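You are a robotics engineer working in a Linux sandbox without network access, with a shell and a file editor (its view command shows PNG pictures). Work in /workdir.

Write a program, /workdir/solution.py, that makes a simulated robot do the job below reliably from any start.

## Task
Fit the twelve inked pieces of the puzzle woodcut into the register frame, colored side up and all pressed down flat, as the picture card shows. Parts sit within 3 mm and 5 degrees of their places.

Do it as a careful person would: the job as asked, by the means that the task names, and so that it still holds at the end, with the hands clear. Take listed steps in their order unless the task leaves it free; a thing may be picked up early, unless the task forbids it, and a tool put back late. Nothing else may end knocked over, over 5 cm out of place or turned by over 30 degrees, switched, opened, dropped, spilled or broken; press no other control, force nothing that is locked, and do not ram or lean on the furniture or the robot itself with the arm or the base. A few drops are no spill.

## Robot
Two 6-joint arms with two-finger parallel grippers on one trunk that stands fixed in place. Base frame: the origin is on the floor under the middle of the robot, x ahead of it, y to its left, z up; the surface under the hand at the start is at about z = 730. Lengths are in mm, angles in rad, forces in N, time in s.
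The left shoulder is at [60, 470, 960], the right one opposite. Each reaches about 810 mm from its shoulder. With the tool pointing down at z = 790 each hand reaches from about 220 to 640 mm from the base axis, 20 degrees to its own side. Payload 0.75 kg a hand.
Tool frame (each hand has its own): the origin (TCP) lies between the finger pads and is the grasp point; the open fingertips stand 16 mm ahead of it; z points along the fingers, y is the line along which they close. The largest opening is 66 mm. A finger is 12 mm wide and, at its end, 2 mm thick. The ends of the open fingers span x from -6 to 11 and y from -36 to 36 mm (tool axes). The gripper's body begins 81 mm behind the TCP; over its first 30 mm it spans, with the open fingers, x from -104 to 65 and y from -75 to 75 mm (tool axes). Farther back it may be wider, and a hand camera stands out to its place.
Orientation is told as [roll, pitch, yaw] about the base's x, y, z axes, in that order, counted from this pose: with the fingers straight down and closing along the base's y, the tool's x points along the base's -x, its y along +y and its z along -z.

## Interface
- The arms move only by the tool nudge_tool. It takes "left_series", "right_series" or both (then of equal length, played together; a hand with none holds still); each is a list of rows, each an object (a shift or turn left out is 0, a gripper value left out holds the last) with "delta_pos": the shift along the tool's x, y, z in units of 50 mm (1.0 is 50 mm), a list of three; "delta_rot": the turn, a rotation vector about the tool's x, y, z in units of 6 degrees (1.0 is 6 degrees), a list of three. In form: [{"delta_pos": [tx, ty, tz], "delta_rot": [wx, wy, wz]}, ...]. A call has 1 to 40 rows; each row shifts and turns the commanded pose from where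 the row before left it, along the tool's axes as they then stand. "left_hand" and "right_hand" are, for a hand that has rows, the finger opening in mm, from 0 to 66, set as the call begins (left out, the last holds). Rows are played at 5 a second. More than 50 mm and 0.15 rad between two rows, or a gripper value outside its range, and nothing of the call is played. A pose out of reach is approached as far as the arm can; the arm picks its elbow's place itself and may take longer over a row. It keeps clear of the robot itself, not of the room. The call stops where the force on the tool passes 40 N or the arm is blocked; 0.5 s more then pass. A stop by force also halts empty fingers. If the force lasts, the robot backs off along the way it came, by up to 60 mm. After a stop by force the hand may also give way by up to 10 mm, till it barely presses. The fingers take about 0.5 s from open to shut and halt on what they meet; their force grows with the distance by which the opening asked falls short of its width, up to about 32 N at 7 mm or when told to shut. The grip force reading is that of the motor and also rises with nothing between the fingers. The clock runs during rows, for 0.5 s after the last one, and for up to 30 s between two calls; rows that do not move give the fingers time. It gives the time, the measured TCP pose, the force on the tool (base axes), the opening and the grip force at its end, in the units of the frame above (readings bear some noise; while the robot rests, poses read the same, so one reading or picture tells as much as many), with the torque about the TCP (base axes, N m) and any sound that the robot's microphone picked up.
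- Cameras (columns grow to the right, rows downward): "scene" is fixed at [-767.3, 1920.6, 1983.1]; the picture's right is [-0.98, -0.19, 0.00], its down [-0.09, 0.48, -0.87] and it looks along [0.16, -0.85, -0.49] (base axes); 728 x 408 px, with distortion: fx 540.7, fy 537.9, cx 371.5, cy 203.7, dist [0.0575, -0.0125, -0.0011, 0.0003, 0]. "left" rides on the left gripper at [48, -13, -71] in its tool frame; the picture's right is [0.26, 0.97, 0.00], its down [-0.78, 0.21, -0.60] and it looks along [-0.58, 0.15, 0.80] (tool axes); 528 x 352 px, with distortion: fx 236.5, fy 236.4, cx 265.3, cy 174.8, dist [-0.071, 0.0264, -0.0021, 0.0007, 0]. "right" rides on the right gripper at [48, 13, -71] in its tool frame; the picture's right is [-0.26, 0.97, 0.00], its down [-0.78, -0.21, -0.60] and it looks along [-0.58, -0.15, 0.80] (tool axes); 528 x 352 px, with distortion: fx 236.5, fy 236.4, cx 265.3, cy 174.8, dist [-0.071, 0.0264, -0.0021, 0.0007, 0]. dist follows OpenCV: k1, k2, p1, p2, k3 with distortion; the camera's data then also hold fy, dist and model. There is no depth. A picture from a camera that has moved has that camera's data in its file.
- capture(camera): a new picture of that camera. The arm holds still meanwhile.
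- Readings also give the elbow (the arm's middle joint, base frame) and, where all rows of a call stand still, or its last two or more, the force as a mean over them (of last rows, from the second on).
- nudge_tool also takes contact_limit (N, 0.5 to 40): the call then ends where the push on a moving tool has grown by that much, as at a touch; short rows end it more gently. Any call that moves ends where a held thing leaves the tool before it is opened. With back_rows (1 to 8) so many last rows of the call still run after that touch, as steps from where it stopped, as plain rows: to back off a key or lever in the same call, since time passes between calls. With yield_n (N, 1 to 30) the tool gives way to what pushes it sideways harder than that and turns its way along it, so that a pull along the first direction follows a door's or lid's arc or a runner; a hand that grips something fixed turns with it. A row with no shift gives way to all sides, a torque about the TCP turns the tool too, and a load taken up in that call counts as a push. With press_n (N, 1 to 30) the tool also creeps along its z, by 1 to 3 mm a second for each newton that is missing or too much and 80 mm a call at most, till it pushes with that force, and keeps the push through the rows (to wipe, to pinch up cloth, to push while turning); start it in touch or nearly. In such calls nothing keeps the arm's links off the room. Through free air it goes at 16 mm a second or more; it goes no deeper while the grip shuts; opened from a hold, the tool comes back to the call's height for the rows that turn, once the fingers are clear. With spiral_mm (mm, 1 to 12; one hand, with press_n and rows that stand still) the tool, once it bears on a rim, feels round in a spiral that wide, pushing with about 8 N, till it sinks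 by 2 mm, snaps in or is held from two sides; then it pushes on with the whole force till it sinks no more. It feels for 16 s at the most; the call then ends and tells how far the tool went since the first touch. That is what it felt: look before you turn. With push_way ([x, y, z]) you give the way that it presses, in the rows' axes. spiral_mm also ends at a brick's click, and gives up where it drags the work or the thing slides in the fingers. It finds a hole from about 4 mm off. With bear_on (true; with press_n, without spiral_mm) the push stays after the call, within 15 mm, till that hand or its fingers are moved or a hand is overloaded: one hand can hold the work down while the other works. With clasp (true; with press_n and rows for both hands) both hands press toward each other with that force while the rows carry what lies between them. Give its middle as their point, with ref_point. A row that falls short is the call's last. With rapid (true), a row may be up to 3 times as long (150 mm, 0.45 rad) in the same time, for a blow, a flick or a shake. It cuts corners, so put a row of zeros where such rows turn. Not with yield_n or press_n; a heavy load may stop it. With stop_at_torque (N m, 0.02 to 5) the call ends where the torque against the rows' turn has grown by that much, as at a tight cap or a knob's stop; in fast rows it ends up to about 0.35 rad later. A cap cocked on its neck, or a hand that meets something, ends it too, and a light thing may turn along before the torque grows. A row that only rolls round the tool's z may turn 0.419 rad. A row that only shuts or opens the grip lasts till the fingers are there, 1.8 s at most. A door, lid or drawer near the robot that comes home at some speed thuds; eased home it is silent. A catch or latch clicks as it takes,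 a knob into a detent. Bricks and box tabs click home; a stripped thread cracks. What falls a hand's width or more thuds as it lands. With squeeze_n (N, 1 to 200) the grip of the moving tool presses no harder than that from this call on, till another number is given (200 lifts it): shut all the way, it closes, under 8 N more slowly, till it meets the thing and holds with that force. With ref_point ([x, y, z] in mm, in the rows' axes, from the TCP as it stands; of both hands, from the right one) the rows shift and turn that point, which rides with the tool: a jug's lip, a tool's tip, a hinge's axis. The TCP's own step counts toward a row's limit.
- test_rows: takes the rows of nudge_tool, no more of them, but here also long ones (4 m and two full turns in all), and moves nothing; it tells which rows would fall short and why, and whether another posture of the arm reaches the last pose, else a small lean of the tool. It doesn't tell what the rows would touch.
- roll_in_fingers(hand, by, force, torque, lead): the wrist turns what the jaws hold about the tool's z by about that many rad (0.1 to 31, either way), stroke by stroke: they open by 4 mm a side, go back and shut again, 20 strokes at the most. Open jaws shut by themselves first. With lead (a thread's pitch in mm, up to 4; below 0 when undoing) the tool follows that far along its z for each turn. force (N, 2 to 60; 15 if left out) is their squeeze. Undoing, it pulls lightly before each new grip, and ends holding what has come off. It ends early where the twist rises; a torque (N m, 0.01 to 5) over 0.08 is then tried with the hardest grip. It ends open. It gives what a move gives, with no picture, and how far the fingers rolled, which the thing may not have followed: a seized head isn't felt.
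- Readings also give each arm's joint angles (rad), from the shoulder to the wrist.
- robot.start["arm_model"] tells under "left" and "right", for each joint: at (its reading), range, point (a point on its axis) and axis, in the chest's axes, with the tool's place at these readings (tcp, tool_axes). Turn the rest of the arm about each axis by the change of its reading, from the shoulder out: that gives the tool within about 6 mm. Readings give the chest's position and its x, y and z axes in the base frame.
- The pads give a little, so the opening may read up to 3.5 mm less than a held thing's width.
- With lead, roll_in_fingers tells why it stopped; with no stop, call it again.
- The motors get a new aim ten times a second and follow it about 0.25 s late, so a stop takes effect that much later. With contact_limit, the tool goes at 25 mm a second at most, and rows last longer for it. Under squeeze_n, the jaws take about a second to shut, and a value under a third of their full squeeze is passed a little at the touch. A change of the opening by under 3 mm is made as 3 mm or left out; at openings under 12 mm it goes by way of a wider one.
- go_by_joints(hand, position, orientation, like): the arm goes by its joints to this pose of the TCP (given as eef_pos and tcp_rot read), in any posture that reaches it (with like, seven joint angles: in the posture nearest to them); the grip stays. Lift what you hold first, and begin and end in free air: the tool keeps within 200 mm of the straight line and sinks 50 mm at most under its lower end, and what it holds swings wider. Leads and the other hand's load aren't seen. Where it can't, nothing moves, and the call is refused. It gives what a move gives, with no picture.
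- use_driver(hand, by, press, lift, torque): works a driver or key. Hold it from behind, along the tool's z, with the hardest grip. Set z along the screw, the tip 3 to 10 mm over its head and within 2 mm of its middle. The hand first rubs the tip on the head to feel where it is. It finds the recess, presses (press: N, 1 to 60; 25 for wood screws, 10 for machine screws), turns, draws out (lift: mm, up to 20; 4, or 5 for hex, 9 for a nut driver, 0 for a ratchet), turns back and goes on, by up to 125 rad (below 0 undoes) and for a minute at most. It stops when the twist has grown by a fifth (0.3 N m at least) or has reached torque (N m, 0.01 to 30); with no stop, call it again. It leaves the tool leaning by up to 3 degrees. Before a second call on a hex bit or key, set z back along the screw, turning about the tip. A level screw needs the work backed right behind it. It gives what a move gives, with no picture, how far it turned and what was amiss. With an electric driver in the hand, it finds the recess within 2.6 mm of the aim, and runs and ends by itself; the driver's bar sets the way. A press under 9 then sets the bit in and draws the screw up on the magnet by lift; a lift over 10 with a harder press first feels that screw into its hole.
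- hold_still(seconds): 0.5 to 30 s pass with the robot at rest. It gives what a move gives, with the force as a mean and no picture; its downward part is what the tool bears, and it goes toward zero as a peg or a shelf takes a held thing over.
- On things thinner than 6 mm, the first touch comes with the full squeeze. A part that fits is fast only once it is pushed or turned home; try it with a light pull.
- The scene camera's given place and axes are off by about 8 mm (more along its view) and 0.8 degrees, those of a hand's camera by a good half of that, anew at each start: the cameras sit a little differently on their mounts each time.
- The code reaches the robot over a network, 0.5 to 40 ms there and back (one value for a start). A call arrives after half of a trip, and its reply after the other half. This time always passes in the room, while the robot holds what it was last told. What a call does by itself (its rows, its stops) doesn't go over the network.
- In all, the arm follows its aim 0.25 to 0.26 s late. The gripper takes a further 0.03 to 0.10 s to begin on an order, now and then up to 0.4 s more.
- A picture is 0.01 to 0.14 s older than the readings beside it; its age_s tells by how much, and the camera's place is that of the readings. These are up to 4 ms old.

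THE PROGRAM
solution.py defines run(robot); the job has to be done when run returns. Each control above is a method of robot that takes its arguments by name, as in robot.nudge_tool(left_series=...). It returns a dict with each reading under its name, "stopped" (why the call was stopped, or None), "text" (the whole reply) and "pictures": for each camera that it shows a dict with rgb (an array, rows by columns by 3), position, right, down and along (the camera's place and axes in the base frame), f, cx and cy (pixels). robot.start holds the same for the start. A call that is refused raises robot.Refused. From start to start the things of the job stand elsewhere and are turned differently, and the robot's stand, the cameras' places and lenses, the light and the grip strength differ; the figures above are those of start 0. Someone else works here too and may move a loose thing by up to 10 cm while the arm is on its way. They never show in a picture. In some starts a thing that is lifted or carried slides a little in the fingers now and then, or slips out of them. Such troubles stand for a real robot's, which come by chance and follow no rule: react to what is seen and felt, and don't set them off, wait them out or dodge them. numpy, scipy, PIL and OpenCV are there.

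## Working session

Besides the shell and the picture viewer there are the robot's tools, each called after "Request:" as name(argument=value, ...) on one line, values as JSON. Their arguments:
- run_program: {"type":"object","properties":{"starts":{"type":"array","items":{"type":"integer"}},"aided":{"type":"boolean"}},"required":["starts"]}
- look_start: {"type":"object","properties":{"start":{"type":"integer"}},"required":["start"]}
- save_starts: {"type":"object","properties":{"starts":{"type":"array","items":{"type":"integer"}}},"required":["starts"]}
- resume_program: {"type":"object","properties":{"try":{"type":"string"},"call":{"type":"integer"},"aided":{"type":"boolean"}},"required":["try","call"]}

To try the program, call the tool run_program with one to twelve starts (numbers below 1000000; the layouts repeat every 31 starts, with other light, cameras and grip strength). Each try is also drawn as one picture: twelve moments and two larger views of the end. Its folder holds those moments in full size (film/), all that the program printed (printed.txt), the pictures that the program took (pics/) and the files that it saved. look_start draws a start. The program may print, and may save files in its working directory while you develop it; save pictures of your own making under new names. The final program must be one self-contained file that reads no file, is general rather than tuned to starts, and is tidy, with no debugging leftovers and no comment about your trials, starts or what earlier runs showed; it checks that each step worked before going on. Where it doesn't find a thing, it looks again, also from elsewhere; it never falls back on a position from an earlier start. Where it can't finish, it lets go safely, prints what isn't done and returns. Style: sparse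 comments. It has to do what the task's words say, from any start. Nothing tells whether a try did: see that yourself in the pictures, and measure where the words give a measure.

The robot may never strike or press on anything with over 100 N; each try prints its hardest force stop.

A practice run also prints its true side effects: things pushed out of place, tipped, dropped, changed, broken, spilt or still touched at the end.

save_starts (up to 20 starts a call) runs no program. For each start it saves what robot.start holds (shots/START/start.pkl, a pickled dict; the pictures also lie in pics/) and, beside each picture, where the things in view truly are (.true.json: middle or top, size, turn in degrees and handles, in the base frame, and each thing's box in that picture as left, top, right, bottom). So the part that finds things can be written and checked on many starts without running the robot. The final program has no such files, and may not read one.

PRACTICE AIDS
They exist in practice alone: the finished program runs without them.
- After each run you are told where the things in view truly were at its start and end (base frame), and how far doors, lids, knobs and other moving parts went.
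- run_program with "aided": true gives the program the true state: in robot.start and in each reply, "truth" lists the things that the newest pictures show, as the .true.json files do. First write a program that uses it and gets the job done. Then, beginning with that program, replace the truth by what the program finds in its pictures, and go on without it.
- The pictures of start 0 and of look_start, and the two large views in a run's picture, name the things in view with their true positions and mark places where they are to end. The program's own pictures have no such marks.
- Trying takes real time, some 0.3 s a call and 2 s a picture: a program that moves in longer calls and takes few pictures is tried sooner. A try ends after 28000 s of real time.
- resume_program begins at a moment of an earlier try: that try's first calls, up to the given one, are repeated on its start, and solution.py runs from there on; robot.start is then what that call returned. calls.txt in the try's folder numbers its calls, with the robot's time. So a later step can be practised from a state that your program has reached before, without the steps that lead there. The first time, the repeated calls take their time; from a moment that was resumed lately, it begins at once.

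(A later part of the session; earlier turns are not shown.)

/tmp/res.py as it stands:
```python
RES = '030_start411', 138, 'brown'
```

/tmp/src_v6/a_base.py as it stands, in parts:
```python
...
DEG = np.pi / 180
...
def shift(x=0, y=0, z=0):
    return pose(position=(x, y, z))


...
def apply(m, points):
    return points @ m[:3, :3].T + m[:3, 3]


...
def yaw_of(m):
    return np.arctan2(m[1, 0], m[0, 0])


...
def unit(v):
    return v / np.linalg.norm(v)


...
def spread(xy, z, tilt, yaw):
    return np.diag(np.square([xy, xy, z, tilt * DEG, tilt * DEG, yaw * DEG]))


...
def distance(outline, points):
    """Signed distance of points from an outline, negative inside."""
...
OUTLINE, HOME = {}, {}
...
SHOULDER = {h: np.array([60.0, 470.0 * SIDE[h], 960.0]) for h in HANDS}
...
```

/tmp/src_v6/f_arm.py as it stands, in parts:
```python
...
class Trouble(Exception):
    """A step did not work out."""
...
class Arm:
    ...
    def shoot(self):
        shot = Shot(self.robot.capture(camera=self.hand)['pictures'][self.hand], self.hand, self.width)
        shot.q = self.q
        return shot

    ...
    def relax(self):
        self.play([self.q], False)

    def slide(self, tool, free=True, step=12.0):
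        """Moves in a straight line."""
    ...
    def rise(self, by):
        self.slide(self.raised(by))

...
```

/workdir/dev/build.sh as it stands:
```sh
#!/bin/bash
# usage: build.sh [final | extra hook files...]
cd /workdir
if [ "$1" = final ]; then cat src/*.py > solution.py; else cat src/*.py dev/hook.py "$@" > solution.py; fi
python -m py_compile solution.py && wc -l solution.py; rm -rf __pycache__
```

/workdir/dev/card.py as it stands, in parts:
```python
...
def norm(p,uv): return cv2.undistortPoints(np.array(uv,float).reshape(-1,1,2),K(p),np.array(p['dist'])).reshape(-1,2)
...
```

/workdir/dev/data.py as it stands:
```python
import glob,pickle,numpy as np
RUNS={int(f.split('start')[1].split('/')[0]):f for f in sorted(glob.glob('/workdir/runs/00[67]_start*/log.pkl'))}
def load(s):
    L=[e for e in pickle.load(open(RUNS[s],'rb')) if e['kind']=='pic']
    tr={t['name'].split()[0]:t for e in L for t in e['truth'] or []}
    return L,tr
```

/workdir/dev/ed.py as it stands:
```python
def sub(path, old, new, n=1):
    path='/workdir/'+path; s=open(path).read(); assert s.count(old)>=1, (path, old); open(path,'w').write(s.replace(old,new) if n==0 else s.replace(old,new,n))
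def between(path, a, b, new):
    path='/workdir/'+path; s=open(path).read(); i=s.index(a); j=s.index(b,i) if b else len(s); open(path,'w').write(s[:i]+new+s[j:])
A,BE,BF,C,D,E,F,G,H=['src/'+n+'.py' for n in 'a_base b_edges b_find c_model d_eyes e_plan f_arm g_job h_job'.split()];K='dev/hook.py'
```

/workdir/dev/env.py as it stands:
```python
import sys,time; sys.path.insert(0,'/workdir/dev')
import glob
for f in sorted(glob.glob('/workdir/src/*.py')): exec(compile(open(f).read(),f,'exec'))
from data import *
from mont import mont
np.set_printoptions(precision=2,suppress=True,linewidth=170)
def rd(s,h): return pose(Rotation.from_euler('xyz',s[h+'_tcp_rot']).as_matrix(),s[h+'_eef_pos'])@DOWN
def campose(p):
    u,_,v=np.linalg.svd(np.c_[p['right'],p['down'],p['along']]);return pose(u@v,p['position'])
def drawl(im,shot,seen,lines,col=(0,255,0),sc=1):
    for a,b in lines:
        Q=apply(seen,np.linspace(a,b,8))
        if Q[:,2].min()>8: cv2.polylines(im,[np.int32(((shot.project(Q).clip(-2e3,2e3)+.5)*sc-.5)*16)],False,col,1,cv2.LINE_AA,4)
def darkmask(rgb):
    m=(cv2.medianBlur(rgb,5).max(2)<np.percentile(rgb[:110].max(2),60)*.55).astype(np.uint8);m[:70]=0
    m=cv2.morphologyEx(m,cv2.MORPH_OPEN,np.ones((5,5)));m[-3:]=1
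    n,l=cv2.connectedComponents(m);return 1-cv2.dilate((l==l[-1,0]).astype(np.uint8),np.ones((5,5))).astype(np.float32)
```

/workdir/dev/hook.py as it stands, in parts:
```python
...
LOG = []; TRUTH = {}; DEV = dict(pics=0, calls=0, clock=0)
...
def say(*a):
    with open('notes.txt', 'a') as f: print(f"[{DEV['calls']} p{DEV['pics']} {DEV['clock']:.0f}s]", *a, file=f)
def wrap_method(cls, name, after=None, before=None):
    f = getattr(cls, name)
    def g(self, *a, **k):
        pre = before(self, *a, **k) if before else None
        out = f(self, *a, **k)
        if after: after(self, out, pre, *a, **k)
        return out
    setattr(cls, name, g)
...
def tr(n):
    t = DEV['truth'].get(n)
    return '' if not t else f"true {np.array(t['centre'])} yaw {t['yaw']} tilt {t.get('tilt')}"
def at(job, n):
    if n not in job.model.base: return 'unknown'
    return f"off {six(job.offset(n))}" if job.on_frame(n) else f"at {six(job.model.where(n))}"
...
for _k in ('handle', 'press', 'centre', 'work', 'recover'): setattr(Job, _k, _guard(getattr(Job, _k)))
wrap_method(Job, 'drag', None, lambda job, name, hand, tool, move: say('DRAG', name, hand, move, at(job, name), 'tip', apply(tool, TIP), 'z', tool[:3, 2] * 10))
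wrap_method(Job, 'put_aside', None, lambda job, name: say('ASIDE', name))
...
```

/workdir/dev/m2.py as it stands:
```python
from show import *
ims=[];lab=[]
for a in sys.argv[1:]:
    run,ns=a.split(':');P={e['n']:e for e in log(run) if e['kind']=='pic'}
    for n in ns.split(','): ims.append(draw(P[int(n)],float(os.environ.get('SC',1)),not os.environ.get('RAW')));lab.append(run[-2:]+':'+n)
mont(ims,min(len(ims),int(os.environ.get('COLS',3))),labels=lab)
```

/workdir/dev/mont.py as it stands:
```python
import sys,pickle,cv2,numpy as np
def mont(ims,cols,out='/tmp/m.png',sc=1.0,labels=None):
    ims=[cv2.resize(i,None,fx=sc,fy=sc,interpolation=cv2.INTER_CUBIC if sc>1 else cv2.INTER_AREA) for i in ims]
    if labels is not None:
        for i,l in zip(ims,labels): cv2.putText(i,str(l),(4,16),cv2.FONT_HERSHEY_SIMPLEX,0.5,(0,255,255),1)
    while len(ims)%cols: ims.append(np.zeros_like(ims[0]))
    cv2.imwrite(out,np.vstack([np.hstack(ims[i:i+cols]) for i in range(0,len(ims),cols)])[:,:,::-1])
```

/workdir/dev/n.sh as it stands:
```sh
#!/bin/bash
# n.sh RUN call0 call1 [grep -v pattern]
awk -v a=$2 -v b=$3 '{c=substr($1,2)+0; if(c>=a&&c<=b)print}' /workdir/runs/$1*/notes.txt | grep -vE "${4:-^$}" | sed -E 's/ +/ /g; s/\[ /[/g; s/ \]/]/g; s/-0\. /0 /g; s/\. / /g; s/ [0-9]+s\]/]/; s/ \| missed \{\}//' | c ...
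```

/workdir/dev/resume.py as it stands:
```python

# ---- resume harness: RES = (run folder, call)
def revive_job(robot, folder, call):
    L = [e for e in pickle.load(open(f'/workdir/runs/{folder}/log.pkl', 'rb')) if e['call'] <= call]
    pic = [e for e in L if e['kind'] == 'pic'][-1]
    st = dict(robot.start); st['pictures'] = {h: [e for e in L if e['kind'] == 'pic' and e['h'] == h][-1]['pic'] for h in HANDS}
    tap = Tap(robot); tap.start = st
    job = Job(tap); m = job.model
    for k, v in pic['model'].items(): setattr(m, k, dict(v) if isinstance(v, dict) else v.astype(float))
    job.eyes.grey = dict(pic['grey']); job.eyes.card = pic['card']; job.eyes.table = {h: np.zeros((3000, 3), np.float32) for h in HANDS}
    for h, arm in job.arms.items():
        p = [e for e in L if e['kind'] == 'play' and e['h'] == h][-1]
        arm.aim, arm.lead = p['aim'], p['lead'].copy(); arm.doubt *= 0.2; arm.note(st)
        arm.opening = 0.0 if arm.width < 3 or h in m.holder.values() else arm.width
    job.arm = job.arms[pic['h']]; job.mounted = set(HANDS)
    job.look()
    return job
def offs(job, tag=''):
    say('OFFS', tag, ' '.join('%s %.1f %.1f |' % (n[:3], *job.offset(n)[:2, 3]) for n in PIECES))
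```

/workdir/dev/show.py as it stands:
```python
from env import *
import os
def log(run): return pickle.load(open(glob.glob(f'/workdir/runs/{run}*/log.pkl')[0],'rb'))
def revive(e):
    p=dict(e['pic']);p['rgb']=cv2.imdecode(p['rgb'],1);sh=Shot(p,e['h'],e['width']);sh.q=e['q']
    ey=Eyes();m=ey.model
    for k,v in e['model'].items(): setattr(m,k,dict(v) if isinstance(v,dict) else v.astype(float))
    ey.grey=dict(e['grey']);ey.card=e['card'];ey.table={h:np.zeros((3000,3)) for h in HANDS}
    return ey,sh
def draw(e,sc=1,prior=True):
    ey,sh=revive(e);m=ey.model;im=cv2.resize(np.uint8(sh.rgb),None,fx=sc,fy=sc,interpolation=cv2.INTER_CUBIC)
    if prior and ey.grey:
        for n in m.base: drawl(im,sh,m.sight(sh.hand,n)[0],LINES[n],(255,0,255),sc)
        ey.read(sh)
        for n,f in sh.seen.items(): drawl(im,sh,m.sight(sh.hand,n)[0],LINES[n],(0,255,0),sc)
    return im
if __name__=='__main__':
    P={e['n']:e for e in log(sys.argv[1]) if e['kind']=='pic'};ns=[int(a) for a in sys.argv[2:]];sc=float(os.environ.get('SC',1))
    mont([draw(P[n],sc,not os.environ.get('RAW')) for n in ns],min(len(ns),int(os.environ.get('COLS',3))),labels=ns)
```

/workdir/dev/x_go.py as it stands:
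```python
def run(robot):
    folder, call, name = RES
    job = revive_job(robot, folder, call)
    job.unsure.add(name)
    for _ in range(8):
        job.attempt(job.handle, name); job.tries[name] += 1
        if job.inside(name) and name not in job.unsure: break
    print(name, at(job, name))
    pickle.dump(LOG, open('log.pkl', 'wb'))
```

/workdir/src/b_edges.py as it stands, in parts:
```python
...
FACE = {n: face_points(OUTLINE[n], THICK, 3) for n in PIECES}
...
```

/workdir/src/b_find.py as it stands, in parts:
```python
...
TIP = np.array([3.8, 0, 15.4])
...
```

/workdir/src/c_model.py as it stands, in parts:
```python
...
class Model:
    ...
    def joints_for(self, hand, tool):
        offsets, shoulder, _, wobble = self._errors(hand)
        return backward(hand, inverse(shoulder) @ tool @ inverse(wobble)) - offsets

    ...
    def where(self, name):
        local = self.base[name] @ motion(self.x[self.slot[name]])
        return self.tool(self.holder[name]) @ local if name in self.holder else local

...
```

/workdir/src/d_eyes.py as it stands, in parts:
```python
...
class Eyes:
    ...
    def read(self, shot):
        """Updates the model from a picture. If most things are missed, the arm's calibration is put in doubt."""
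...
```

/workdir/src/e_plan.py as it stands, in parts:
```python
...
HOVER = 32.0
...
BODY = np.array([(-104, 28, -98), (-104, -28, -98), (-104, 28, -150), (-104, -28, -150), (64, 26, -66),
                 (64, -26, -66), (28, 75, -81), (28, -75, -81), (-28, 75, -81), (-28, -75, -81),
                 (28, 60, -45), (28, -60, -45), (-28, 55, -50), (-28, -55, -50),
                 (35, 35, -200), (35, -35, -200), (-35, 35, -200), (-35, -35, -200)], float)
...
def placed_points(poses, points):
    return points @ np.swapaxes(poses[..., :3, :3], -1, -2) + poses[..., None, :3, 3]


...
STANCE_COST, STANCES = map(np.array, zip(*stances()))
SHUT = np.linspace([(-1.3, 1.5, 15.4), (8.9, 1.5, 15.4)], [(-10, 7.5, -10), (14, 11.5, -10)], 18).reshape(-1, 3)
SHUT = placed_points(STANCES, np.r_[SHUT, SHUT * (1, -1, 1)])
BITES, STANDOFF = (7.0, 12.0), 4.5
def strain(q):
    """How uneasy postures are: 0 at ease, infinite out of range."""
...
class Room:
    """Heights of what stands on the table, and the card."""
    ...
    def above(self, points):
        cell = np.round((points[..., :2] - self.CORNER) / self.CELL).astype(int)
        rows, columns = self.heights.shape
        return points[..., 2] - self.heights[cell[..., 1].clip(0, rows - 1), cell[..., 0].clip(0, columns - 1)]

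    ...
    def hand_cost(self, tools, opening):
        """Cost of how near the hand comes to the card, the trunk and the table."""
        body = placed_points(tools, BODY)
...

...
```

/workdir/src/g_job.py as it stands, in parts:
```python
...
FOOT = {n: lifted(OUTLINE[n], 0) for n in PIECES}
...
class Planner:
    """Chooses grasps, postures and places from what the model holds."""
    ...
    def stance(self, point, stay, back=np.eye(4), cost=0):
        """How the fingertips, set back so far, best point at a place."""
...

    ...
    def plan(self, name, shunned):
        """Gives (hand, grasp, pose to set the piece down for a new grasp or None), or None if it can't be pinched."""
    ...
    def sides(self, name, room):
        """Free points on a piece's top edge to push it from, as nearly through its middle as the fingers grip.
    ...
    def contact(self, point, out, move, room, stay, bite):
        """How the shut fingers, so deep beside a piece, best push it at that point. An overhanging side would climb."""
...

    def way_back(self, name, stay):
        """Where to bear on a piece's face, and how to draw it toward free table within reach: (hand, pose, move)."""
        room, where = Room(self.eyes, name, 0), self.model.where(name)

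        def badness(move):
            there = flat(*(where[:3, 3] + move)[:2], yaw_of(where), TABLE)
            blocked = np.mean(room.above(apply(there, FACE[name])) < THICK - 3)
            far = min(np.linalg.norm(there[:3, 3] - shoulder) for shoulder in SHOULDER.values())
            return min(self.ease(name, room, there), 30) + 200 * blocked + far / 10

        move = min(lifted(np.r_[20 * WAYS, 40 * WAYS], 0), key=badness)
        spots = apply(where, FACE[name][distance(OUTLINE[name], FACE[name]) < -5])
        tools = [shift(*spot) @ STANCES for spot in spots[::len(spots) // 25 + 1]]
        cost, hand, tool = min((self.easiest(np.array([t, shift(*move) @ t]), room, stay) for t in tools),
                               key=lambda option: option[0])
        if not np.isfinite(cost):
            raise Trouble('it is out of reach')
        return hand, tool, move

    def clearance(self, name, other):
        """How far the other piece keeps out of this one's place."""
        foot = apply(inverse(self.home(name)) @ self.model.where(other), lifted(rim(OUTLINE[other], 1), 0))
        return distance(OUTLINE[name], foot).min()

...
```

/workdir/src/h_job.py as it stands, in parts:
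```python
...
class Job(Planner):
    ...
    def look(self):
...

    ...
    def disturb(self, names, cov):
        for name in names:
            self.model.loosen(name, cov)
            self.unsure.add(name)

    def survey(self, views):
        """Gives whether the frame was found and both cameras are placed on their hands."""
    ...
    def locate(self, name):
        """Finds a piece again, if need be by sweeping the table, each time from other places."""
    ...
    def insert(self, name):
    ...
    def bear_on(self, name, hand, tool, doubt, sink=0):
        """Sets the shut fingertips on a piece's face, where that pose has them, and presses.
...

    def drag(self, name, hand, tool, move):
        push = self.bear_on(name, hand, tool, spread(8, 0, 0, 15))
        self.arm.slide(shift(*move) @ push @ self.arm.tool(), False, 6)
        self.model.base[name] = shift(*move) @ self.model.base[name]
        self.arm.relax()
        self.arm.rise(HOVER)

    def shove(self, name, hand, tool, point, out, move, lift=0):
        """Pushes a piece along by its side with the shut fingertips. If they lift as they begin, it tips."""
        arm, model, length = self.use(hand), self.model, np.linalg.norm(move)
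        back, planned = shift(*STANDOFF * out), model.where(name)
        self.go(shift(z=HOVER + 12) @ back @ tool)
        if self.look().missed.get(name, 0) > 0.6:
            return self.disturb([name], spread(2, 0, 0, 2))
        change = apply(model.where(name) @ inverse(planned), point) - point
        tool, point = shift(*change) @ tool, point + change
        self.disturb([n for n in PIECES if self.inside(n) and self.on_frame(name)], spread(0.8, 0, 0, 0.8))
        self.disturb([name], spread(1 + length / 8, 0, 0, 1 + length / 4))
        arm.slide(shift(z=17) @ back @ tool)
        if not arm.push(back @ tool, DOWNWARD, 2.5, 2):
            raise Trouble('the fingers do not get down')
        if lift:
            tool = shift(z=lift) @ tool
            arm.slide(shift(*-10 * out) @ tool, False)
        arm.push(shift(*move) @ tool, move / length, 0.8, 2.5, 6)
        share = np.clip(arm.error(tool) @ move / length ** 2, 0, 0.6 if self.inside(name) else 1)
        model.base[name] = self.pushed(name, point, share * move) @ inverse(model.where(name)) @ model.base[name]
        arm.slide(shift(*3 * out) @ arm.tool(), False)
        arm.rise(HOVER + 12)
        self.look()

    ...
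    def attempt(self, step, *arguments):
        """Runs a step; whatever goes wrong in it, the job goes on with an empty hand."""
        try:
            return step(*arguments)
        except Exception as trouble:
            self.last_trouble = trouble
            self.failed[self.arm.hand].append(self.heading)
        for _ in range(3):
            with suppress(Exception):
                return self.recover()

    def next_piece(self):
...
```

```bash
cd /workdir; dev/n.sh 036 0 100 "travel|grip" | head -70; python - <<'EOF'
import pickle
L=pickle.load(open('/workdir/runs/035_start508/log.pkl','rb'))
for e in L:
    if e['kind']=='pic' and 7<=e['n']<=11: print(e['n'], e['call'], e['truth'].get('blue',{}).get('centre'))
EOF
```

```text
[1 p1] look right seen frame pink red | missed {'brown': 0.8}
[3 p2] look right seen frame pink red | missed {'brown': 0.8}
[3 p2] SPOT brown True at [652.6 -35.4 730 0 0 146.6] true [652 -31 739.] yaw 147.0 tilt 0
[3 p2] located brown at [652.6 -35.4 730 0 0 146.6] true [652 -31 739.] yaw 147.0 tilt 0
[3 p2] PLAN brown None
[3 p2] DRAG brown right [-34.6 -20 0.] at [652.6 -35.4 730 0 0 146.6] tip [632.8 -28.7 751.6] z [4.9 4.9 -7.2]
[5 p3] look right seen pink brown
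[6 p3] slide by [-1 -1.2 -25.7] err [0.1 1.1 0.5] F [-8.2, -5.4, 1.6]
[7 p3] slide C by [-0.7 -1.6 -11.] err [-0.3 1.2 2.9] F [-2.4, -1.7, 3.5]
[8 p3] slide C by [-35.2 -20.5 -2.5] err [1.1 0.1 1.] F [7.0, 4.4, -5.0]
[10 p3] slide by [0 0 32.] err [1.2 -0.6 1.6] F [6.6, 3.4, -4.0]
[12 p4] look right seen frame pink red | missed {'brown': 1.0}
[12 p4] refit brown False
[12 p4] refit brown True
[12 p4] find_tipped brown True
[12 p4] SPOT brown True at [646.8 -42 739 0 0 146.6] true [652 -31 739.] yaw 147.0 tilt 0
[12 p4] located brown at [646.8 -42 739 0 0 146.6] true [652 -31 739.] yaw 147.0 tilt 0
[12 p4] PLAN brown None
[12 p4] DRAG brown right [-34.6 -20 0.] at [646.8 -42 739 0 0 146.6] tip [627.1 -35.1 760.3] z [4.5 4.5 -7.7]
[14 p5] look right seen pink | missed {'red': 0.35, 'brown': 1.0}
[15 p5] slide by [-0.1 1.2 -24.2] err [-0.9 -0.3 -0.5] F [-7.6, -5.2, 2.5]
[16 p5] slide C by [0.3 -0.1 -10.] err [-0.2 0.2 -1.2] F [-6.2, -3.6, 1.8]
[17 p5] slide C by [-35.2 -20.5 -2.5] err [0.9 -0.2 1.1] F [7.9, 5.0, -4.0]
[19 p5] slide by [0 0 32.] err [0.6 -0.4 0.7] F [5.8, 4.4, -3.0]
[21 p6] look right seen frame pink red | missed {'brown': 1.0}
[21 p6] refit brown False
[21 p6] refit brown True
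[21 p6] find_tipped brown True
[21 p6] SPOT brown True at [652.4 -35.4 730 0 0 146.6] true [652 -31 739.] yaw 147.0 tilt 0
[21 p6] located brown at [652.4 -35.4 730 0 0 146.6] true [652 -31 739.] yaw 147.0 tilt 0
[21 p6] PLAN brown None
[21 p6] DRAG brown right [-34.6 -20 0.] at [652.4 -35.4 730 0 0 146.6] tip [632.5 -28.7 751.6] z [4.9 4.9 -7.2]
[23 p7] look right seen pink brown
[24 p7] slide by [0 0.2 -22.8] err [-0.3 -0.2 -0.1] F [-7.6, -4.5, 2.2]
[25 p7] slide C by [-0.3 -0.3 -10.4] err [0.4 0.2 2.8] F [-6.4, -3.9, 4.5]
[26 p7] slide C by [-35.2 -20.5 -2.5] err [0.8 0.3 0.2] F [7.3, 4.4, -4.3]
[28 p7] slide by [0 0 32.] err [1.9 -0.4 0.6] F [6.4, 3.7, -3.8]
[30 p8] look right seen frame pink red brown
[30 p8] located brown at [651.7 -36 730 0 0 146.7] true [651 -31 739.] yaw 147.0 tilt 0
[30 p8] PLAN brown None
[30 p8] DRAG brown right [-34.6 -20 0.] at [651.7 -36 730 0 0 146.7] tip [632.5 -30.1 751.6] z [6 3.5 -7.2]
[32 p9] look right seen pink brown
[33 p9] slide by [0.9 0.4 -23.8] err [-0.7 0 -0.9] F [-6.8, -5.9, 2.6]
[34 p9] slide C by [0.1 -0.4 -9.6] err [0.7 1.4 3.] F [-6.7, -6.5, 4.7]
[35 p9] slide C by [-35.2 -20.5 -2.5] err [0.8 0.1 0.5] F [4.9, 5.2, -3.7]
[37 p9] slide by [0 0 32.] err [1.6 -0.5 0.4] F [5.8, 5.1, -4.4]
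[39 p10] look right seen frame pink brown
[39 p10] located brown at [651.7 -36 730 0 0 146.4] true [651 -31 739.] yaw 147.0 tilt 0
[39 p10] PLAN brown None
[39 p10] DRAG brown right [-34.6 -20 0.] at [651.7 -36 730 0 0 146.4] tip [632.5 -30 751.6] z [6 3.5 -7.2]
[41 p11] look right seen pink brown
[42 p11] slide by [1.5 0 -23.5] err [-0.8 -0.1 -1.4] F [-6.1, -4.9, 1.7]
[43 p11] slide C by [0.2 -0.4 -9.1] err [0.9 0.8 3.] F [-3.8, -4.6, 3.5]
[44 p11] slide C by [-35.2 -20.5 -2.5] err [1.3 0.4 1.6] F [4.9, 4.5, -5.1]
[46 p11] slide by [0 0 32.] err [0.9 1.1 1.] F [6.4, 5.9, -4.0]
[48 p12] look right seen frame pink brown
[48 p12] located brown at [651.2 -36 730 0 0 147.2] true [651 -31 739.] yaw 147.0 tilt 0
[48 p12] PLAN brown None
[48 p12] DRAG brown right [-34.6 -20 0.] at [651.2 -36 730 0 0 147.2] tip [631.9 -30.4 751.6] z [6 3.5 -7.2]
[50 p13] look right seen pink brown
[51 p13] slide by [-0.3 1 -24.3] err [-0.2 -0.8 -0.7] F [-6.4, -6.4, 2.9]
[52 p13] slide C by [-0.4 0.3 -9.8] err [1.2 0.4 2.9] F [-6.9, -5.0, 4.7]
[53 p13] slide C by [-35.2 -20.5 -2.5] err [1.2 0.8 1.] F [6.4, 6.1, -4.2]
[55 p13] slide by [0 0 32.] err [0.2 0.4 1.] F [5.6, 4.4, -3.9]
[57 p14] look right seen frame pink brown
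[57 p14] located brown at [651.2 -36.6 730 0 0 145.6] true [651 -31 739.] yaw 147.0 tilt 0
7 13 [487.0, 244.0, 742.0]
8 15 [487.0, 244.0, 742.0]
9 17 [488.0, 252.0, 742.0]
10 24 [495.0, 300.0, 742.0]
11 26 [495.0, 300.0, 742.0]
```

```bash
cd /workdir; cat dev/t_rec.py | head -40; cat dev/t_stand.py | head -20; ls dev
```

```text
# replay every logged picture from its logged prior; report when the recalibration is tried / taken
from show import *
np.set_printoptions(precision=1,suppress=True,linewidth=160)
for run in sys.argv[1:]:
    P=[e for e in log(run) if e['kind']=='pic'][20:]; tried=[];took=[];fs=fm=0
    for e in P:
        ey,sh=revive(e);m=ey.model;calls=[]
        f=ey.sightings
        def g(s): r=f(s);calls.append(r);return r
        ey.sightings=g;t0=m.tool(sh.hand,sh.q)
        ey.read(sh);fs+='frame' in calls[0][0];fm+='frame' in calls[0][1]
        if len(calls)>1:
            (took if sh.seen is calls[1][0] else tried).append(f"{e['n']}:{len(calls[0][0])}/{len(calls[0][1])}>{len(calls[1][0])}"+(f"{(m.tool(sh.hand)-t0)[:3,3]}" if sh.seen is calls[1][0] else ''))
    print(run,'frame seen/missed',fs,fm,'tried',*tried,'| TOOK',*took,flush=True)
from show import *
ims=[]
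for e in [e for e in log(sys.argv[1]) if e['kind']=='pic'][int(sys.argv[3]):int(sys.argv[4])]:
    ey,sh=revive(e);m=ey.model;n=sys.argv[2]
    if n in m.base: m.forget(n)
    ey.read(sh);im=np.uint8(sh.rgb).copy()
    ok=ey.find_standing(sh,n,np.array(e['truth'][n]['centre'][:2]) if n in e['truth'] else np.array([487,244]),110)
    if ok: drawl(im,sh,sh.seen[n][0],LINES[n],(0,255,0));print(e['n'],ey.quality(sh,n,sh.seen[n],sh.free),apply(m.where(n),np.array([0,0,9])),m.where(n)[:3,2])
    ims.append(im[:220])
mont(ims,3)
Cs0.pkl
Cs1.pkl
W0.pkl
ba0.py
boot.pkl
boot.py
build.sh
card.png
card.py
card2.py
cardH.pkl
cardU.pkl
col.py
data.py
ed.py
env.py
ev.sh
fin.sh
finger.pkl
finger.py
fit0.py
frames.pkl
fric.py
fric_an.py
fric_an2.py
geo.py
hook.py
hull.py
hull2.py
kfit.py
kin.py
lay1.pkl
lay11.pkl
lay13.pkl
lay15.pkl
lay16.pkl
lay17.pkl
lay18.pkl
lay19.pkl
lay2.pkl
lay3.pkl
lay4.pkl
lay5.pkl
lay6.pkl
lay7.pkl
lay8.pkl
lay9.pkl
m2.py
mk_surv.py
mont.py
n.sh
plot.py
pred_left.pkl
pred_right.pkl
res.txt
resume.py
show.py
survey.py
survey2.py
t_444.py
t_444b.py
t_all.py
t_card.py
t_cor.py
t_dbg.py
t_edge.py
t_entry.py
t_fing.py
t_fit.py
t_fp.py
t_fric.py
t_fric2.py
t_fric3.py
t_g6.py
t_give.py
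t_gr.py
t_grey.py
t_grey2.py
t_home.py
t_j.py
t_j2.py
t_j3.py
t_jit.py
t_jit2.py
t_jit3.py
t_jit4.py
t_lay.py
t_lp.py
t_noise.py
t_plan.py
t_plan2.py
t_play.py
t_q.py
t_rec.py
t_reg.py
t_seq.py
t_st.py
t_st2.py
t_stand.py
t_surv.py
t_sv.py
t_tau.py
t_way.py
t_where.py
t_x.py
x_body.py
x_drag.py
x_go.py
x_jit.py
x_noise.py
x_res.py
x_stand.py
x_sweep.py
```

```bash
cd /workdir; RAW=1 python dev/m2.py 036_start411:3,4,7,14
```

```text
(no output)
```

View /tmp/m.png

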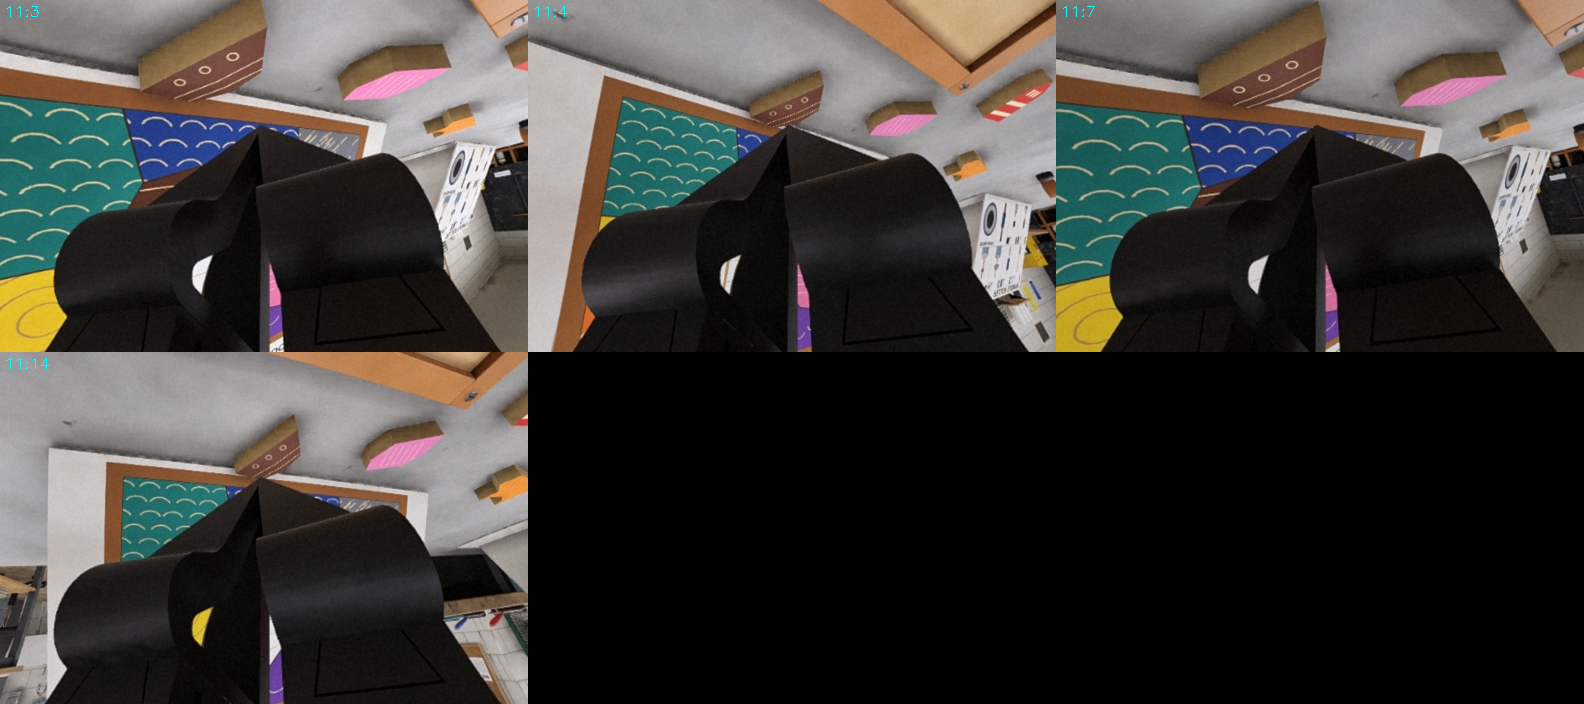

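```bash
cd /workdir; cat dev/show.py; cat dev/x_drag.py | head -30
```

```text
from env import *
import os
def log(run): return pickle.load(open(glob.glob(f'/workdir/runs/{run}*/log.pkl')[0],'rb'))
def revive(e):
    p=dict(e['pic']);p['rgb']=cv2.imdecode(p['rgb'],1);sh=Shot(p,e['h'],e['width']);sh.q=e['q']
    ey=Eyes();m=ey.model
    for k,v in e['model'].items(): setattr(m,k,dict(v) if isinstance(v,dict) else v.astype(float))
    ey.grey=dict(e['grey']);ey.card=e['card'];ey.table={h:np.zeros((3000,3)) for h in HANDS}
    return ey,sh
def draw(e,sc=1,prior=True):
    ey,sh=revive(e);m=ey.model;im=cv2.resize(np.uint8(sh.rgb),None,fx=sc,fy=sc,interpolation=cv2.INTER_CUBIC)
    if prior and ey.grey:
        for n in m.base: drawl(im,sh,m.sight(sh.hand,n)[0],LINES[n],(255,0,255),sc)
        ey.read(sh)
        for n,f in sh.seen.items(): drawl(im,sh,m.sight(sh.hand,n)[0],LINES[n],(0,255,0),sc)
    return im
if __name__=='__main__':
    P={e['n']:e for e in log(sys.argv[1]) if e['kind']=='pic'};ns=[int(a) for a in sys.argv[2:]];sc=float(os.environ.get('SC',1))
    mont([draw(P[n],sc,not os.environ.get('RAW')) for n in ns],min(len(ns),int(os.environ.get('COLS',3))),labels=ns)
def press2(job, name, depth, goal=None, back=0.0):
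    model = job.model
    spots = FACE[name][distance(OUTLINE[name], FACE[name]) < -7]
    spot = spots[np.linalg.norm(spots - MIDDLE[name], axis=1).argmin()]
    cost, hand, tool = job.stance(apply(model.where(name), spot), job.arm.hand)
    arm = job.use(hand)
    job.go(shift(z=HOVER) @ tool); job.look()
    before = model.where(name)
    inward = (SHOULDER[hand] - tool[:3, 3]) * (1, 1, 0); inward /= np.linalg.norm(inward)
    job.disturb(job.neighbours(name), spread(0.6, 0, 0, 0.6)); job.disturb([name], spread(1.2, 0, 0, 1.2))
    arm.slide(shift(z=8) @ tool)
    e0 = arm.error(tool)
    low = shift(*(back * depth * inward + (0, 0, -depth))) @ tool
    arm.slide(low, False)
    e1 = arm.error(tool); F = DEV['reply'][hand + '_ft_force']
    move = np.zeros(3)
    if goal is not None:
        move = job.home(name)[:3, :2] @ (goal - job.offset(name)[:2, 3])
        arm.push(shift(*move) @ low, move / np.linalg.norm(move), 0.5, 3)
    e2 = arm.error(tool)
    arm.relax(); arm.rise(HOVER); job.look()
    d = model.where(name)[:3, 3] - before[:3, 3]
    print(name[:4], depth, 'e0', e0[:2], 'e1', e1, 'Fz', F[2], 'want', move[:2], 'e2', e2[:2], 'moved', d[:2], 'yaw %.1f' % (yaw_of(inverse(before) @ model.where(name)) / DEG), 'in', inward[:2])
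def run(robot):
    job = revive_job(robot, '023_start15', 375)
    offs(job)
    for n in ORDER: press2(job, n, 2.5, None, 0.3)
    offs(job)
    for n in ['brown', 'white', 'pink', 'green', 'blue', 'red']:
        press2(job, n, 3.0, np.array([1.5, 1.5]), 0.3)
```

```bash
cd /workdir/dev; export OMP_NUM_THREADS=1 OPENBLAS_NUM_THREADS=1; cat env.py | head -20; cat > t_far.py <<'EOF'
from show import *
np.set_printoptions(precision=1,suppress=True,linewidth=160)
e=[e for e in log('036') if e['kind']=='pic'][2]
ey,sh=revive(e);ey.read(sh);P=Planner(ey);m=ey.model;name='brown'
print(m.where(name)[:3,3], 'card', ey.card[:3,3], yaw_of(ey.card)/DEG)
print(apply(m.where(name),FOOT[name]))
room=Room(ey)
for point,out,way,miss in list(P.sides(name,room))[::2]:
    r=[P.contact(point,out,20*way,room,'right',b) for b in BITES]
    print(point[:2],out[:2]*10,way[:2]*10,round(miss,1),[(round(c,1),h) for c,h,t in r])
EOF
python t_far.py
```

```text
import sys,time; sys.path.insert(0,'/workdir/dev')
import glob
for f in sorted(glob.glob('/workdir/src/*.py')): exec(compile(open(f).read(),f,'exec'))
from data import *
from mont import mont
np.set_printoptions(precision=2,suppress=True,linewidth=170)
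def rd(s,h): return pose(Rotation.from_euler('xyz',s[h+'_tcp_rot']).as_matrix(),s[h+'_eef_pos'])@DOWN
def campose(p):
    u,_,v=np.linalg.svd(np.c_[p['right'],p['down'],p['along']]);return pose(u@v,p['position'])
def drawl(im,shot,seen,lines,col=(0,255,0),sc=1):
    for a,b in lines:
        Q=apply(seen,np.linspace(a,b,8))
        if Q[:,2].min()>8: cv2.polylines(im,[np.int32(((shot.project(Q).clip(-2e3,2e3)+.5)*sc-.5)*16)],False,col,1,cv2.LINE_AA,4)
def darkmask(rgb):
    m=(cv2.medianBlur(rgb,5).max(2)<np.percentile(rgb[:110].max(2),60)*.55).astype(np.uint8);m[:70]=0
    m=cv2.morphologyEx(m,cv2.MORPH_OPEN,np.ones((5,5)));m[-3:]=1
    n,l=cv2.connectedComponents(m);return 1-cv2.dilate((l==l[-1,0]).astype(np.uint8),np.ones((5,5))).astype(np.float32)
[652.6 -35.3 730. ] card [678.4 -10.4 730. ] -90.0
[[676.9 -39.7 730. ]
 [662.  -22.8 730. ]
 [640.6 -15.8 730. ]
 [615.4 -29.4 730. ]
 [672.7 -67.2 730. ]]
[673.9 -36.4] [7.5 6.6] [-9.6 -2.7] 4.6 [(np.float64(inf), 'left'), (np.float64(inf), 'left')]
[670.9 -33. ] [7.5 6.6] [-9.6 -2.7] 0.5 [(np.float64(inf), 'left'), (np.float64(inf), 'left')]
[668.  -29.6] [7.5 6.6] [-8.9 -4.5] 0.0 [(np.float64(inf), 'left'), (np.float64(inf), 'left')]
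[665.  -26.2] [7.5 6.6] [-7.5 -6.6] 0.0 [(np.float64(inf), 'left'), (np.float64(inf), 'left')]
[662.  -22.8] [3.1 9.5] [-5.6 -8.3] 0.0 [(np.float64(inf), 'left'), (np.float64(inf), 'left')]
[657.7 -21.4] [3.1 9.5] [-3.4 -9.4] 0.0 [(np.float64(inf), 'left'), (np.float64(inf), 'left')]
[653.5 -20. ] [3.1 9.5] [ -0.9 -10. ] 0.0 [(np.float64(inf), 'left'), (np.float64(inf), 'left')]
[649.2 -18.6] [3.1 9.5] [ 1.3 -9.9] 0.1 [(np.float64(inf), 'left'), (np.float64(inf), 'left')]
[644.9 -17.2] [3.1 9.5] [ 1.3 -9.9] 4.2 [(np.float64(inf), 'left'), (np.float64(inf), 'left')]
[634.3 -19.2] [-4.7  8.8] [ 6.9 -7.3] 0.0 [(np.float64(inf), 'left'), (np.float64(inf), 'left')]
[630.1 -21.5] [-4.7  8.8] [ 8. -6.] 0.0 [(np.float64(inf), 'left'), (np.float64(inf), 'left')]
[625.9 -23.7] [-4.7  8.8] [ 8.1 -5.9] 3.9 [(np.float64(inf), 'left'), (np.float64(inf), 'left')]
[621.7 -26. ] [-4.7  8.8] [ 8.1 -5.9] 8.2 [(np.float64(inf), 'left'), (np.float64(inf), 'left')]
[619.5 -32.1] [-5.5 -8.3] [8.6 5.1] 21.4 [(np.float64(inf), 'left'), (np.float64(inf), 'left')]
[623.6 -34.8] [-5.5 -8.3] [8.6 5.1] 17.0 [(np.float64(inf), 'left'), (np.float64(inf), 'left')]
[627.7 -37.5] [-5.5 -8.3] [8.6 5.1] 12.6 [(np.float64(inf), 'left'), (np.float64(inf), 'left')]
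[631.8 -40.2] [-5.5 -8.3] [8.6 5.1] 8.2 [(np.float64(inf), 'left'), (np.float64(inf), 'left')]
[635.8 -42.9] [-5.5 -8.3] [8.6 5.1] 3.7 [(np.float64(inf), 'left'), (np.float64(inf), 'left')]
[639.9 -45.6] [-5.5 -8.3] [8.3 5.5] 0.0 [(np.float64(inf), 'left'), (np.float64(inf), 'left')]
[644.  -48.3] [-5.5 -8.3] [5.9 8. ] 0.0 [(np.float64(inf), 'left'), (np.float64(inf), 'left')]
[648.1 -51. ] [-5.5 -8.3] [2.7 9.6] 0.0 [(np.float64(inf), 'left'), (np.float64(inf), 'left')]
[652.2 -53.7] [-5.5 -8.3] [1.3 9.9] 2.5 [(np.float64(inf), 'left'), (np.float64(inf), 'left')]
[656.3 -56.4] [-5.5 -8.3] [1.3 9.9] 6.9 [(np.float64(inf), 'left'), (np.float64(inf), 'left')]
[660.4 -59.1] [-5.5 -8.3] [1.3 9.9] 11.3 [(np.float64(inf), 'left'), (np.float64(inf), 'left')]
[664.5 -61.8] [-5.5 -8.3] [1.3 9.9] 15.7 [(np.float64(inf), 'left'), (np.float64(inf), 'left')]
[668.6 -64.5] [-5.5 -8.3] [1.3 9.9] 20.2 [(np.float64(inf), 'left'), (np.float64(inf), 'left')]
[673.8 -60.4] [ 9.9 -1.5] [-8.2  5.7] 6.3 [(np.float64(inf), 'left'), (np.float64(inf), 'left')]
[674.5 -55.8] [ 9.9 -1.5] [-8.2  5.7] 2.1 [(np.float64(inf), 'left'), (np.float64(inf), 'left')]
[675.2 -51.2] [ 9.9 -1.5] [-8.7  5. ] 0.0 [(np.float64(inf), 'left'), (np.float64(inf), 'left')]
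[675.8 -46.6] [ 9.9 -1.5] [-9.4  3.5] 0.0 [(np.float64(inf), 'left'), (np.float64(inf), 'left')]
```

```bash
cd /workdir; cat > dev/x_drag2.py <<'EOF'
def run(robot):
    job = revive_job(robot, '030_start411', 138)
    name = 'brown'; job.unsure.add(name); job.locate(name)
    for depth in (5, 9):
        hand, tool, move = job.way_back(name, job.arm.hand)
        print(hand, apply(tool, TIP), tool[:3, 2], tool[:3, 0], move)
        push = job.bear_on(name, hand, tool, spread(8, 0, 0, 15))
        arm = job.arm; t0 = arm.tool()
        for s in (0, 0.1, 0.2, 0.4, 0.7, 1):
            arm.slide(shift(*(s * move + (0, 0, -depth))) @ t0, False, 6); F = DEV['reply'][hand + '_ft_force']; arm.shoot()
            print(s, apply(arm.tool(), TIP), F, tr(name))
        arm.relax(); arm.rise(HOVER); job.unsure.add(name); job.locate(name)
        if job.plan(name, job.shunned[name]): break
    pickle.dump(LOG, open('log.pkl', 'wb'))
EOF
dev/build.sh dev/resume.py dev/x_drag2.py
```

```text
2295 solution.py
```

Request:
resume_program(try="030_start411", call=138, aided=true)

```text
start 411: the program ran to its end; ended at 275 s after 44 calls; force stops 0; side effects: none; picture: runs/037_start411/film.png
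truly, at the start (base frame, mm): grey woodcut piece middle [367.0, 310.0, 739.0], turned -112.0 degrees; blue woodcut piece middle [427.0, 193.0, 739.0], turned 16.0 degrees; teal woodcut piece middle [601.0, -218.0, 739.0], turned -32.0 degrees; green woodcut piece middle [350.0, -104.0, 739.0], turned 73.0 degrees; brown woodcut piece middle [613.0, -30.0, 739.0], turned -163.0 degrees; yellow woodcut piece middle [328.0, 112.0, 739.0], turned -83.0 degrees; white woodcut piece middle [357.0, 35.0, 739.0], turned -71.0 degrees; pink woodcut piece middle [619.0, 86.0, 739.0], turned 21.0 degrees; red woodcut piece middle [540.0, 175.0, 739.0], turned 100.0 degrees; black woodcut piece middle [552.0, -319.0, 739.0], turned -143.0 degrees; purple woodcut piece middle [463.0, 321.0, 739.0], turned 147.0 degrees; orange woodcut piece middle [652.0, 316.0, 739.0], turned 81.0 degrees
truly, at the end (base frame, mm): grey woodcut piece middle [432.0, 53.0, 748.0], turned -91.0 degrees; blue woodcut piece middle [424.0, -11.0, 748.0], turned -90.0 degrees; teal woodcut piece middle [437.0, -73.0, 748.0], turned -90.0 degrees; green woodcut piece middle [460.0, 40.0, 748.0], turned -93.0 degrees; brown woodcut piece middle [647.0, -33.0, 739.0], turned 147.0 degrees; yellow woodcut piece middle [328.0, 112.0, 739.0], turned -83.0 degrees; white woodcut piece middle [357.0, 35.0, 739.0], turned -71.0 degrees; pink woodcut piece middle [619.0, 86.0, 739.0], turned 21.0 degrees; red woodcut piece middle [540.0, 175.0, 739.0], turned 100.0 degrees; black woodcut piece middle [552.0, -319.0, 739.0], turned -143.0 degrees; purple woodcut piece middle [463.0, 321.0, 739.0], turned 147.0 degrees; orange woodcut piece middle [652.0, 316.0, 739.0], turned 81.0 degrees; picture card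 middle [777.0, -2.0, 863.0], turned -92.0 degrees; scrap tray middle [400.0, 510.0, 745.0], turned -90.0 degrees; roller handle middle [610.0, 690.0, 752.0], turned -90.0 degrees; roller spindle middle [430.0, 800.0, 846.0], turned -90.0 degrees
right [632.7 -28.5 751.6] [ 0.5  0.5 -0.7] [-0.5 -0.5 -0.7] [-34.6 -20.    0. ]
0 [634.5 -27.1 752. ] [-7.3, -4.7, 5.1] true [652. -30. 739.] yaw 147.0 tilt 0
0.1 [631.7 -29.6 752. ] [9.9, 6.4, -3.4] true [652. -31. 739.] yaw 147.0 tilt 0
0.2 [628.3 -32.  752.2] [9.7, 5.8, -3.1] true [651. -31. 739.] yaw 147.0 tilt 0
0.4 [620.1 -36.5 748.4] [6.2, 4.0, -3.3] true [650. -31. 739.] yaw 147.0 tilt 0
0.7 [610.3 -42.6 748. ] [7.3, 4.4, -5.0] true [650. -31. 739.] yaw 147.0 tilt 0
1 [599.6 -47.9 748.2] [6.9, 4.3, -3.6] true [650. -31. 739.] yaw 147.0 tilt 0
right [631.6 -30.  751.6] [ 0.6  0.3 -0.7] [-0.6 -0.4 -0.7] [-34.6 -20.    0. ]
0 [633.8 -26.5 751.5] [-6.0, -6.0, 6.6] true [651. -31. 739.] yaw 147.0 tilt 0
0.1 [630.5 -28.3 752.2] [7.0, 7.3, -2.8] true [650. -31. 739.] yaw 147.0 tilt 0
0.2 [627.7 -30.8 752.2] [7.9, 7.1, -0.7] true [649. -31. 740.] yaw 147.0 tilt 3
0.4 [621.2 -35.9 751.6] [7.7, 5.9, -1.7] true [647. -34. 742.] yaw 147.0 tilt 13
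0.7 [607.7 -42.7 744.3] [6.6, 7.0, -4.3] true [647. -33. 739.] yaw 147.0 tilt 0
1 [597.3 -48.1 744.2] [6.0, 5.5, -3.9] true [647. -33. 739.] yaw 147.0 tilt 0
```

```bash
cd /workdir/dev; export OMP_NUM_THREADS=1 OPENBLAS_NUM_THREADS=1; cat >> t_far.py <<'EOF'
print()
for point,out in (((621.7,-26,748),(-.47,.88,0)),((630,-21.5,748),(-.47,.88,0)),((649.2,-18.6,748),(.31,.95,0)),((627.7,-37.5,748),(-.55,-.83,0))):
  point=np.array(point);out=np.array(out)
  for bite in (4.5,7):
    ahead, deep = (np.where(SHUT[..., 2] < z, SHUT @ -out, -np.inf) for z in (bite, bite - 4))
    leading = ahead > ahead.max(1)[:, None] - 0.4
    moves = point - (SHUT * leading[..., None]).sum(1) / leading.sum(1)[:, None] * (1, 1, 0) - (0, 0, bite)
    tools = STANCES.copy(); tools[:, :3, 3] += moves
    clear = room.above(SHUT + (moves + STANDOFF * out)[:, None]).min(1) > 0.5
    lo,hi=(strain(m.joints_for('right', shift(z=z) @ tools)) for z in (-2, HOVER + 12))
    hc=room.hand_cost(tools,0.0); body=placed_points(tools,BODY)
    print(point,bite)
    for i in np.flatnonzero(np.isfinite(lo)):
        print('  lean',(i%24)*4-44,'yaw',i//24*15,'lo %.1f hi %.1f hand %.1f'%(lo[i],hi[i],hc[i]),clear[i],'body %.0f above %.0f'%(body[i,:,2].min(),room.above(body[i]).min()),'over %.1f'%(ahead.max(1)-deep.max(1))[i])
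EOF
python t_far.py | tail -n +37 | head -90
```

```text
[621.7 -26.  748. ] 4.5
  lean 44 yaw 30 lo 12.5 hi 0.8 hand 1.2 True body 764 above 16 over 3.1
  lean 48 yaw 30 lo 3.2 hi 0.9 hand inf True body 757 above 9 over 3.1
  lean 44 yaw 45 lo 7.9 hi 0.6 hand 1.2 True body 764 above 25 over 4.6
  lean 48 yaw 45 lo 2.6 hi 1.0 hand inf True body 757 above 18 over 4.7
  lean -44 yaw 210 lo 7.6 hi 0.6 hand inf True body 754 above 6 over 2.4
  lean -44 yaw 225 lo 6.9 hi 1.9 hand inf True body 754 above 6 over 4.5
[621.7 -26.  748. ] 7
  lean 48 yaw 30 lo 10.9 hi 1.0 hand inf True body 755 above 7 over 3.1
  lean 48 yaw 45 lo 6.4 hi 1.0 hand inf True body 755 above 16 over 4.7
[630.  -21.5 748. ] 4.5
[630.  -21.5 748. ] 7
[649.2 -18.6 748. ] 4.5
[649.2 -18.6 748. ] 7
[627.7 -37.5 748. ] 4.5
  lean 48 yaw 15 lo 4.2 hi 0.2 hand inf True body 757 above 18 over 0.0
  lean 40 yaw 30 lo 7.3 hi 0.7 hand 0.3 True body 771 above 23 over 0.0
  lean 44 yaw 30 lo 1.6 hi 0.4 hand 1.2 True body 764 above 16 over 0.0
  lean 48 yaw 30 lo 2.1 hi 1.2 hand inf True body 757 above 9 over 0.0
  lean 40 yaw 45 lo 9.0 hi 0.8 hand 0.3 True body 771 above 30 over 0.0
  lean 44 yaw 45 lo 1.6 hi 0.4 hand 1.2 True body 764 above 25 over 0.0
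  lean 48 yaw 45 lo 2.1 hi 1.1 hand inf True body 757 above 18 over 0.0
  lean 48 yaw 60 lo 6.8 hi 0.3 hand inf True body 757 above 9 over 0.0
  lean -44 yaw 195 lo 8.3 hi 0.4 hand inf True body 754 above 6 over 0.0
  lean -44 yaw 210 lo 1.5 hi 0.6 hand inf True body 754 above 15 over 0.0
  lean -40 yaw 210 lo 2.0 hi 0.3 hand 1.1 True body 764 above 25 over 0.0
  lean -44 yaw 225 lo 1.5 hi 0.8 hand inf True body 754 above 24 over 0.0
  lean -40 yaw 225 lo 3.4 hi 1.6 hand 1.1 True body 764 above 17 over 0.0
  lean -44 yaw 240 lo 12.3 hi 0.5 hand inf True body 754 above 24 over 0.0
[627.7 -37.5 748. ] 7
  lean 48 yaw 15 lo 5.9 hi 0.2 hand inf True body 755 above 16 over 0.0
  lean 36 yaw 30 lo 12.0 hi 1.1 hand 0.0 True body 775 above 27 over 7.4
  lean 40 yaw 30 lo 1.3 hi 0.2 hand 0.6 True body 768 above 20 over 7.0
  lean 44 yaw 30 lo 1.7 hi 0.5 hand inf False body 761 above 14 over 0.0
  lean 48 yaw 30 lo 2.2 hi 1.3 hand inf True body 755 above 7 over 0.0
  lean 40 yaw 45 lo 1.4 hi 0.3 hand 0.6 True body 768 above 29 over 7.6
  lean 44 yaw 45 lo 1.8 hi 0.4 hand inf False body 761 above 22 over 0.0
  lean 48 yaw 45 lo 2.2 hi 1.2 hand inf True body 755 above 16 over 0.0
  lean 48 yaw 60 lo 9.0 hi 0.3 hand inf True body 755 above 7 over 0.0
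  lean -44 yaw 195 lo 10.7 hi 0.4 hand inf False body 751 above 4 over 0.0
  lean -40 yaw 195 lo 8.3 hi 0.5 hand inf True body 762 above 14 over 5.8
  lean -44 yaw 210 lo 1.6 hi 0.6 hand inf False body 751 above 12 over 0.0
  lean -40 yaw 210 lo 0.9 hi 0.2 hand inf True body 762 above 23 over 7.0
  lean -36 yaw 210 lo 2.7 hi 0.6 hand 0.1 True body 772 above 33 over 7.4
  lean -44 yaw 225 lo 1.6 hi 0.8 hand inf False body 751 above 21 over 0.0
  lean -40 yaw 225 lo 1.5 hi 1.1 hand inf True body 762 above 32 over 7.6
  lean -36 yaw 225 lo 5.1 hi inf hand 0.1 True body 772 above 39 over 8.1
  lean -40 yaw 240 lo 12.5 hi 0.7 hand inf True body 762 above 32 over 7.8
```

```bash
cd /workdir; cat > /tmp/e.py <<'EOF'
import sys; sys.path.insert(0,'/workdir/dev')
from ed import *
between(G,'    def way_back(','    def clearance(','''    def way_back(self, name, stay):
        """The longest stroke within reach over a piece's face, toward the nearer shoulder: (hand, pose, move)."""
        where = self.model.where(name)
        way = unit(min(((s - where[:3, 3]) * (1, 1, 0) for s in SHOULDER.values()), key=np.linalg.norm))
        strokes = FACE[name][:, None] + np.outer(np.arange(30), way @ where[:3, :3])
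        lengths = np.cumprod(distance(OUTLINE[name], strokes) < -3, 1).sum(1)
        for i in np.argsort(-lengths)[:np.sum(lengths > 2)]:
            cost, hand, tool = self.stance(apply(where, FACE[name][i]), stay)
            if cost < 20:
                return hand, tool, lengths[i] * way
        raise Trouble('it is out of reach')

''')
between(H,'    def drag(','    def shove(','''    def drag(self, name, hand, tool, move):
        """Strokes a piece's face; it follows a part of the way."""
        push = self.bear_on(name, hand, tool, spread(1 + np.linalg.norm(move) / 3, 0, 0, 5))
        self.arm.slide(shift(*move) @ shift(z=-6) @ push @ self.arm.tool(), False, 3)
        self.arm.relax()
        self.arm.rise(HOVER)
        self.look()

''')
sub(H,'''            self.unsure.add(name)
            return self.drag(name, *self.way_back(name, self.arm.hand))
''','''            for _ in range(3):
                self.drag(name, *self.way_back(name, self.arm.hand))
            return
''')
sub(K,"wrap_method(Job, 'drag', None,","wrap_method(Job, 'drag', lambda job, out, pre, name, *a: say('  dragged', at(job, name), tr(name)),")
EOF
python /tmp/e.py; grep -n "^FACE" src/*; dev/build.sh dev/resume.py /tmp/res.py dev/x_go.py
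```

```text
src/b_edges.py:73:FACE = {n: face_points(OUTLINE[n], THICK, 3) for n in PIECES}
src/b_edges.py:75:FACE['frame'] = lifted(np.r_[rim(grown(INNER, 7), 5), rim(grown(INNER, 13), 5)], RAIL)
2286 solution.py
```

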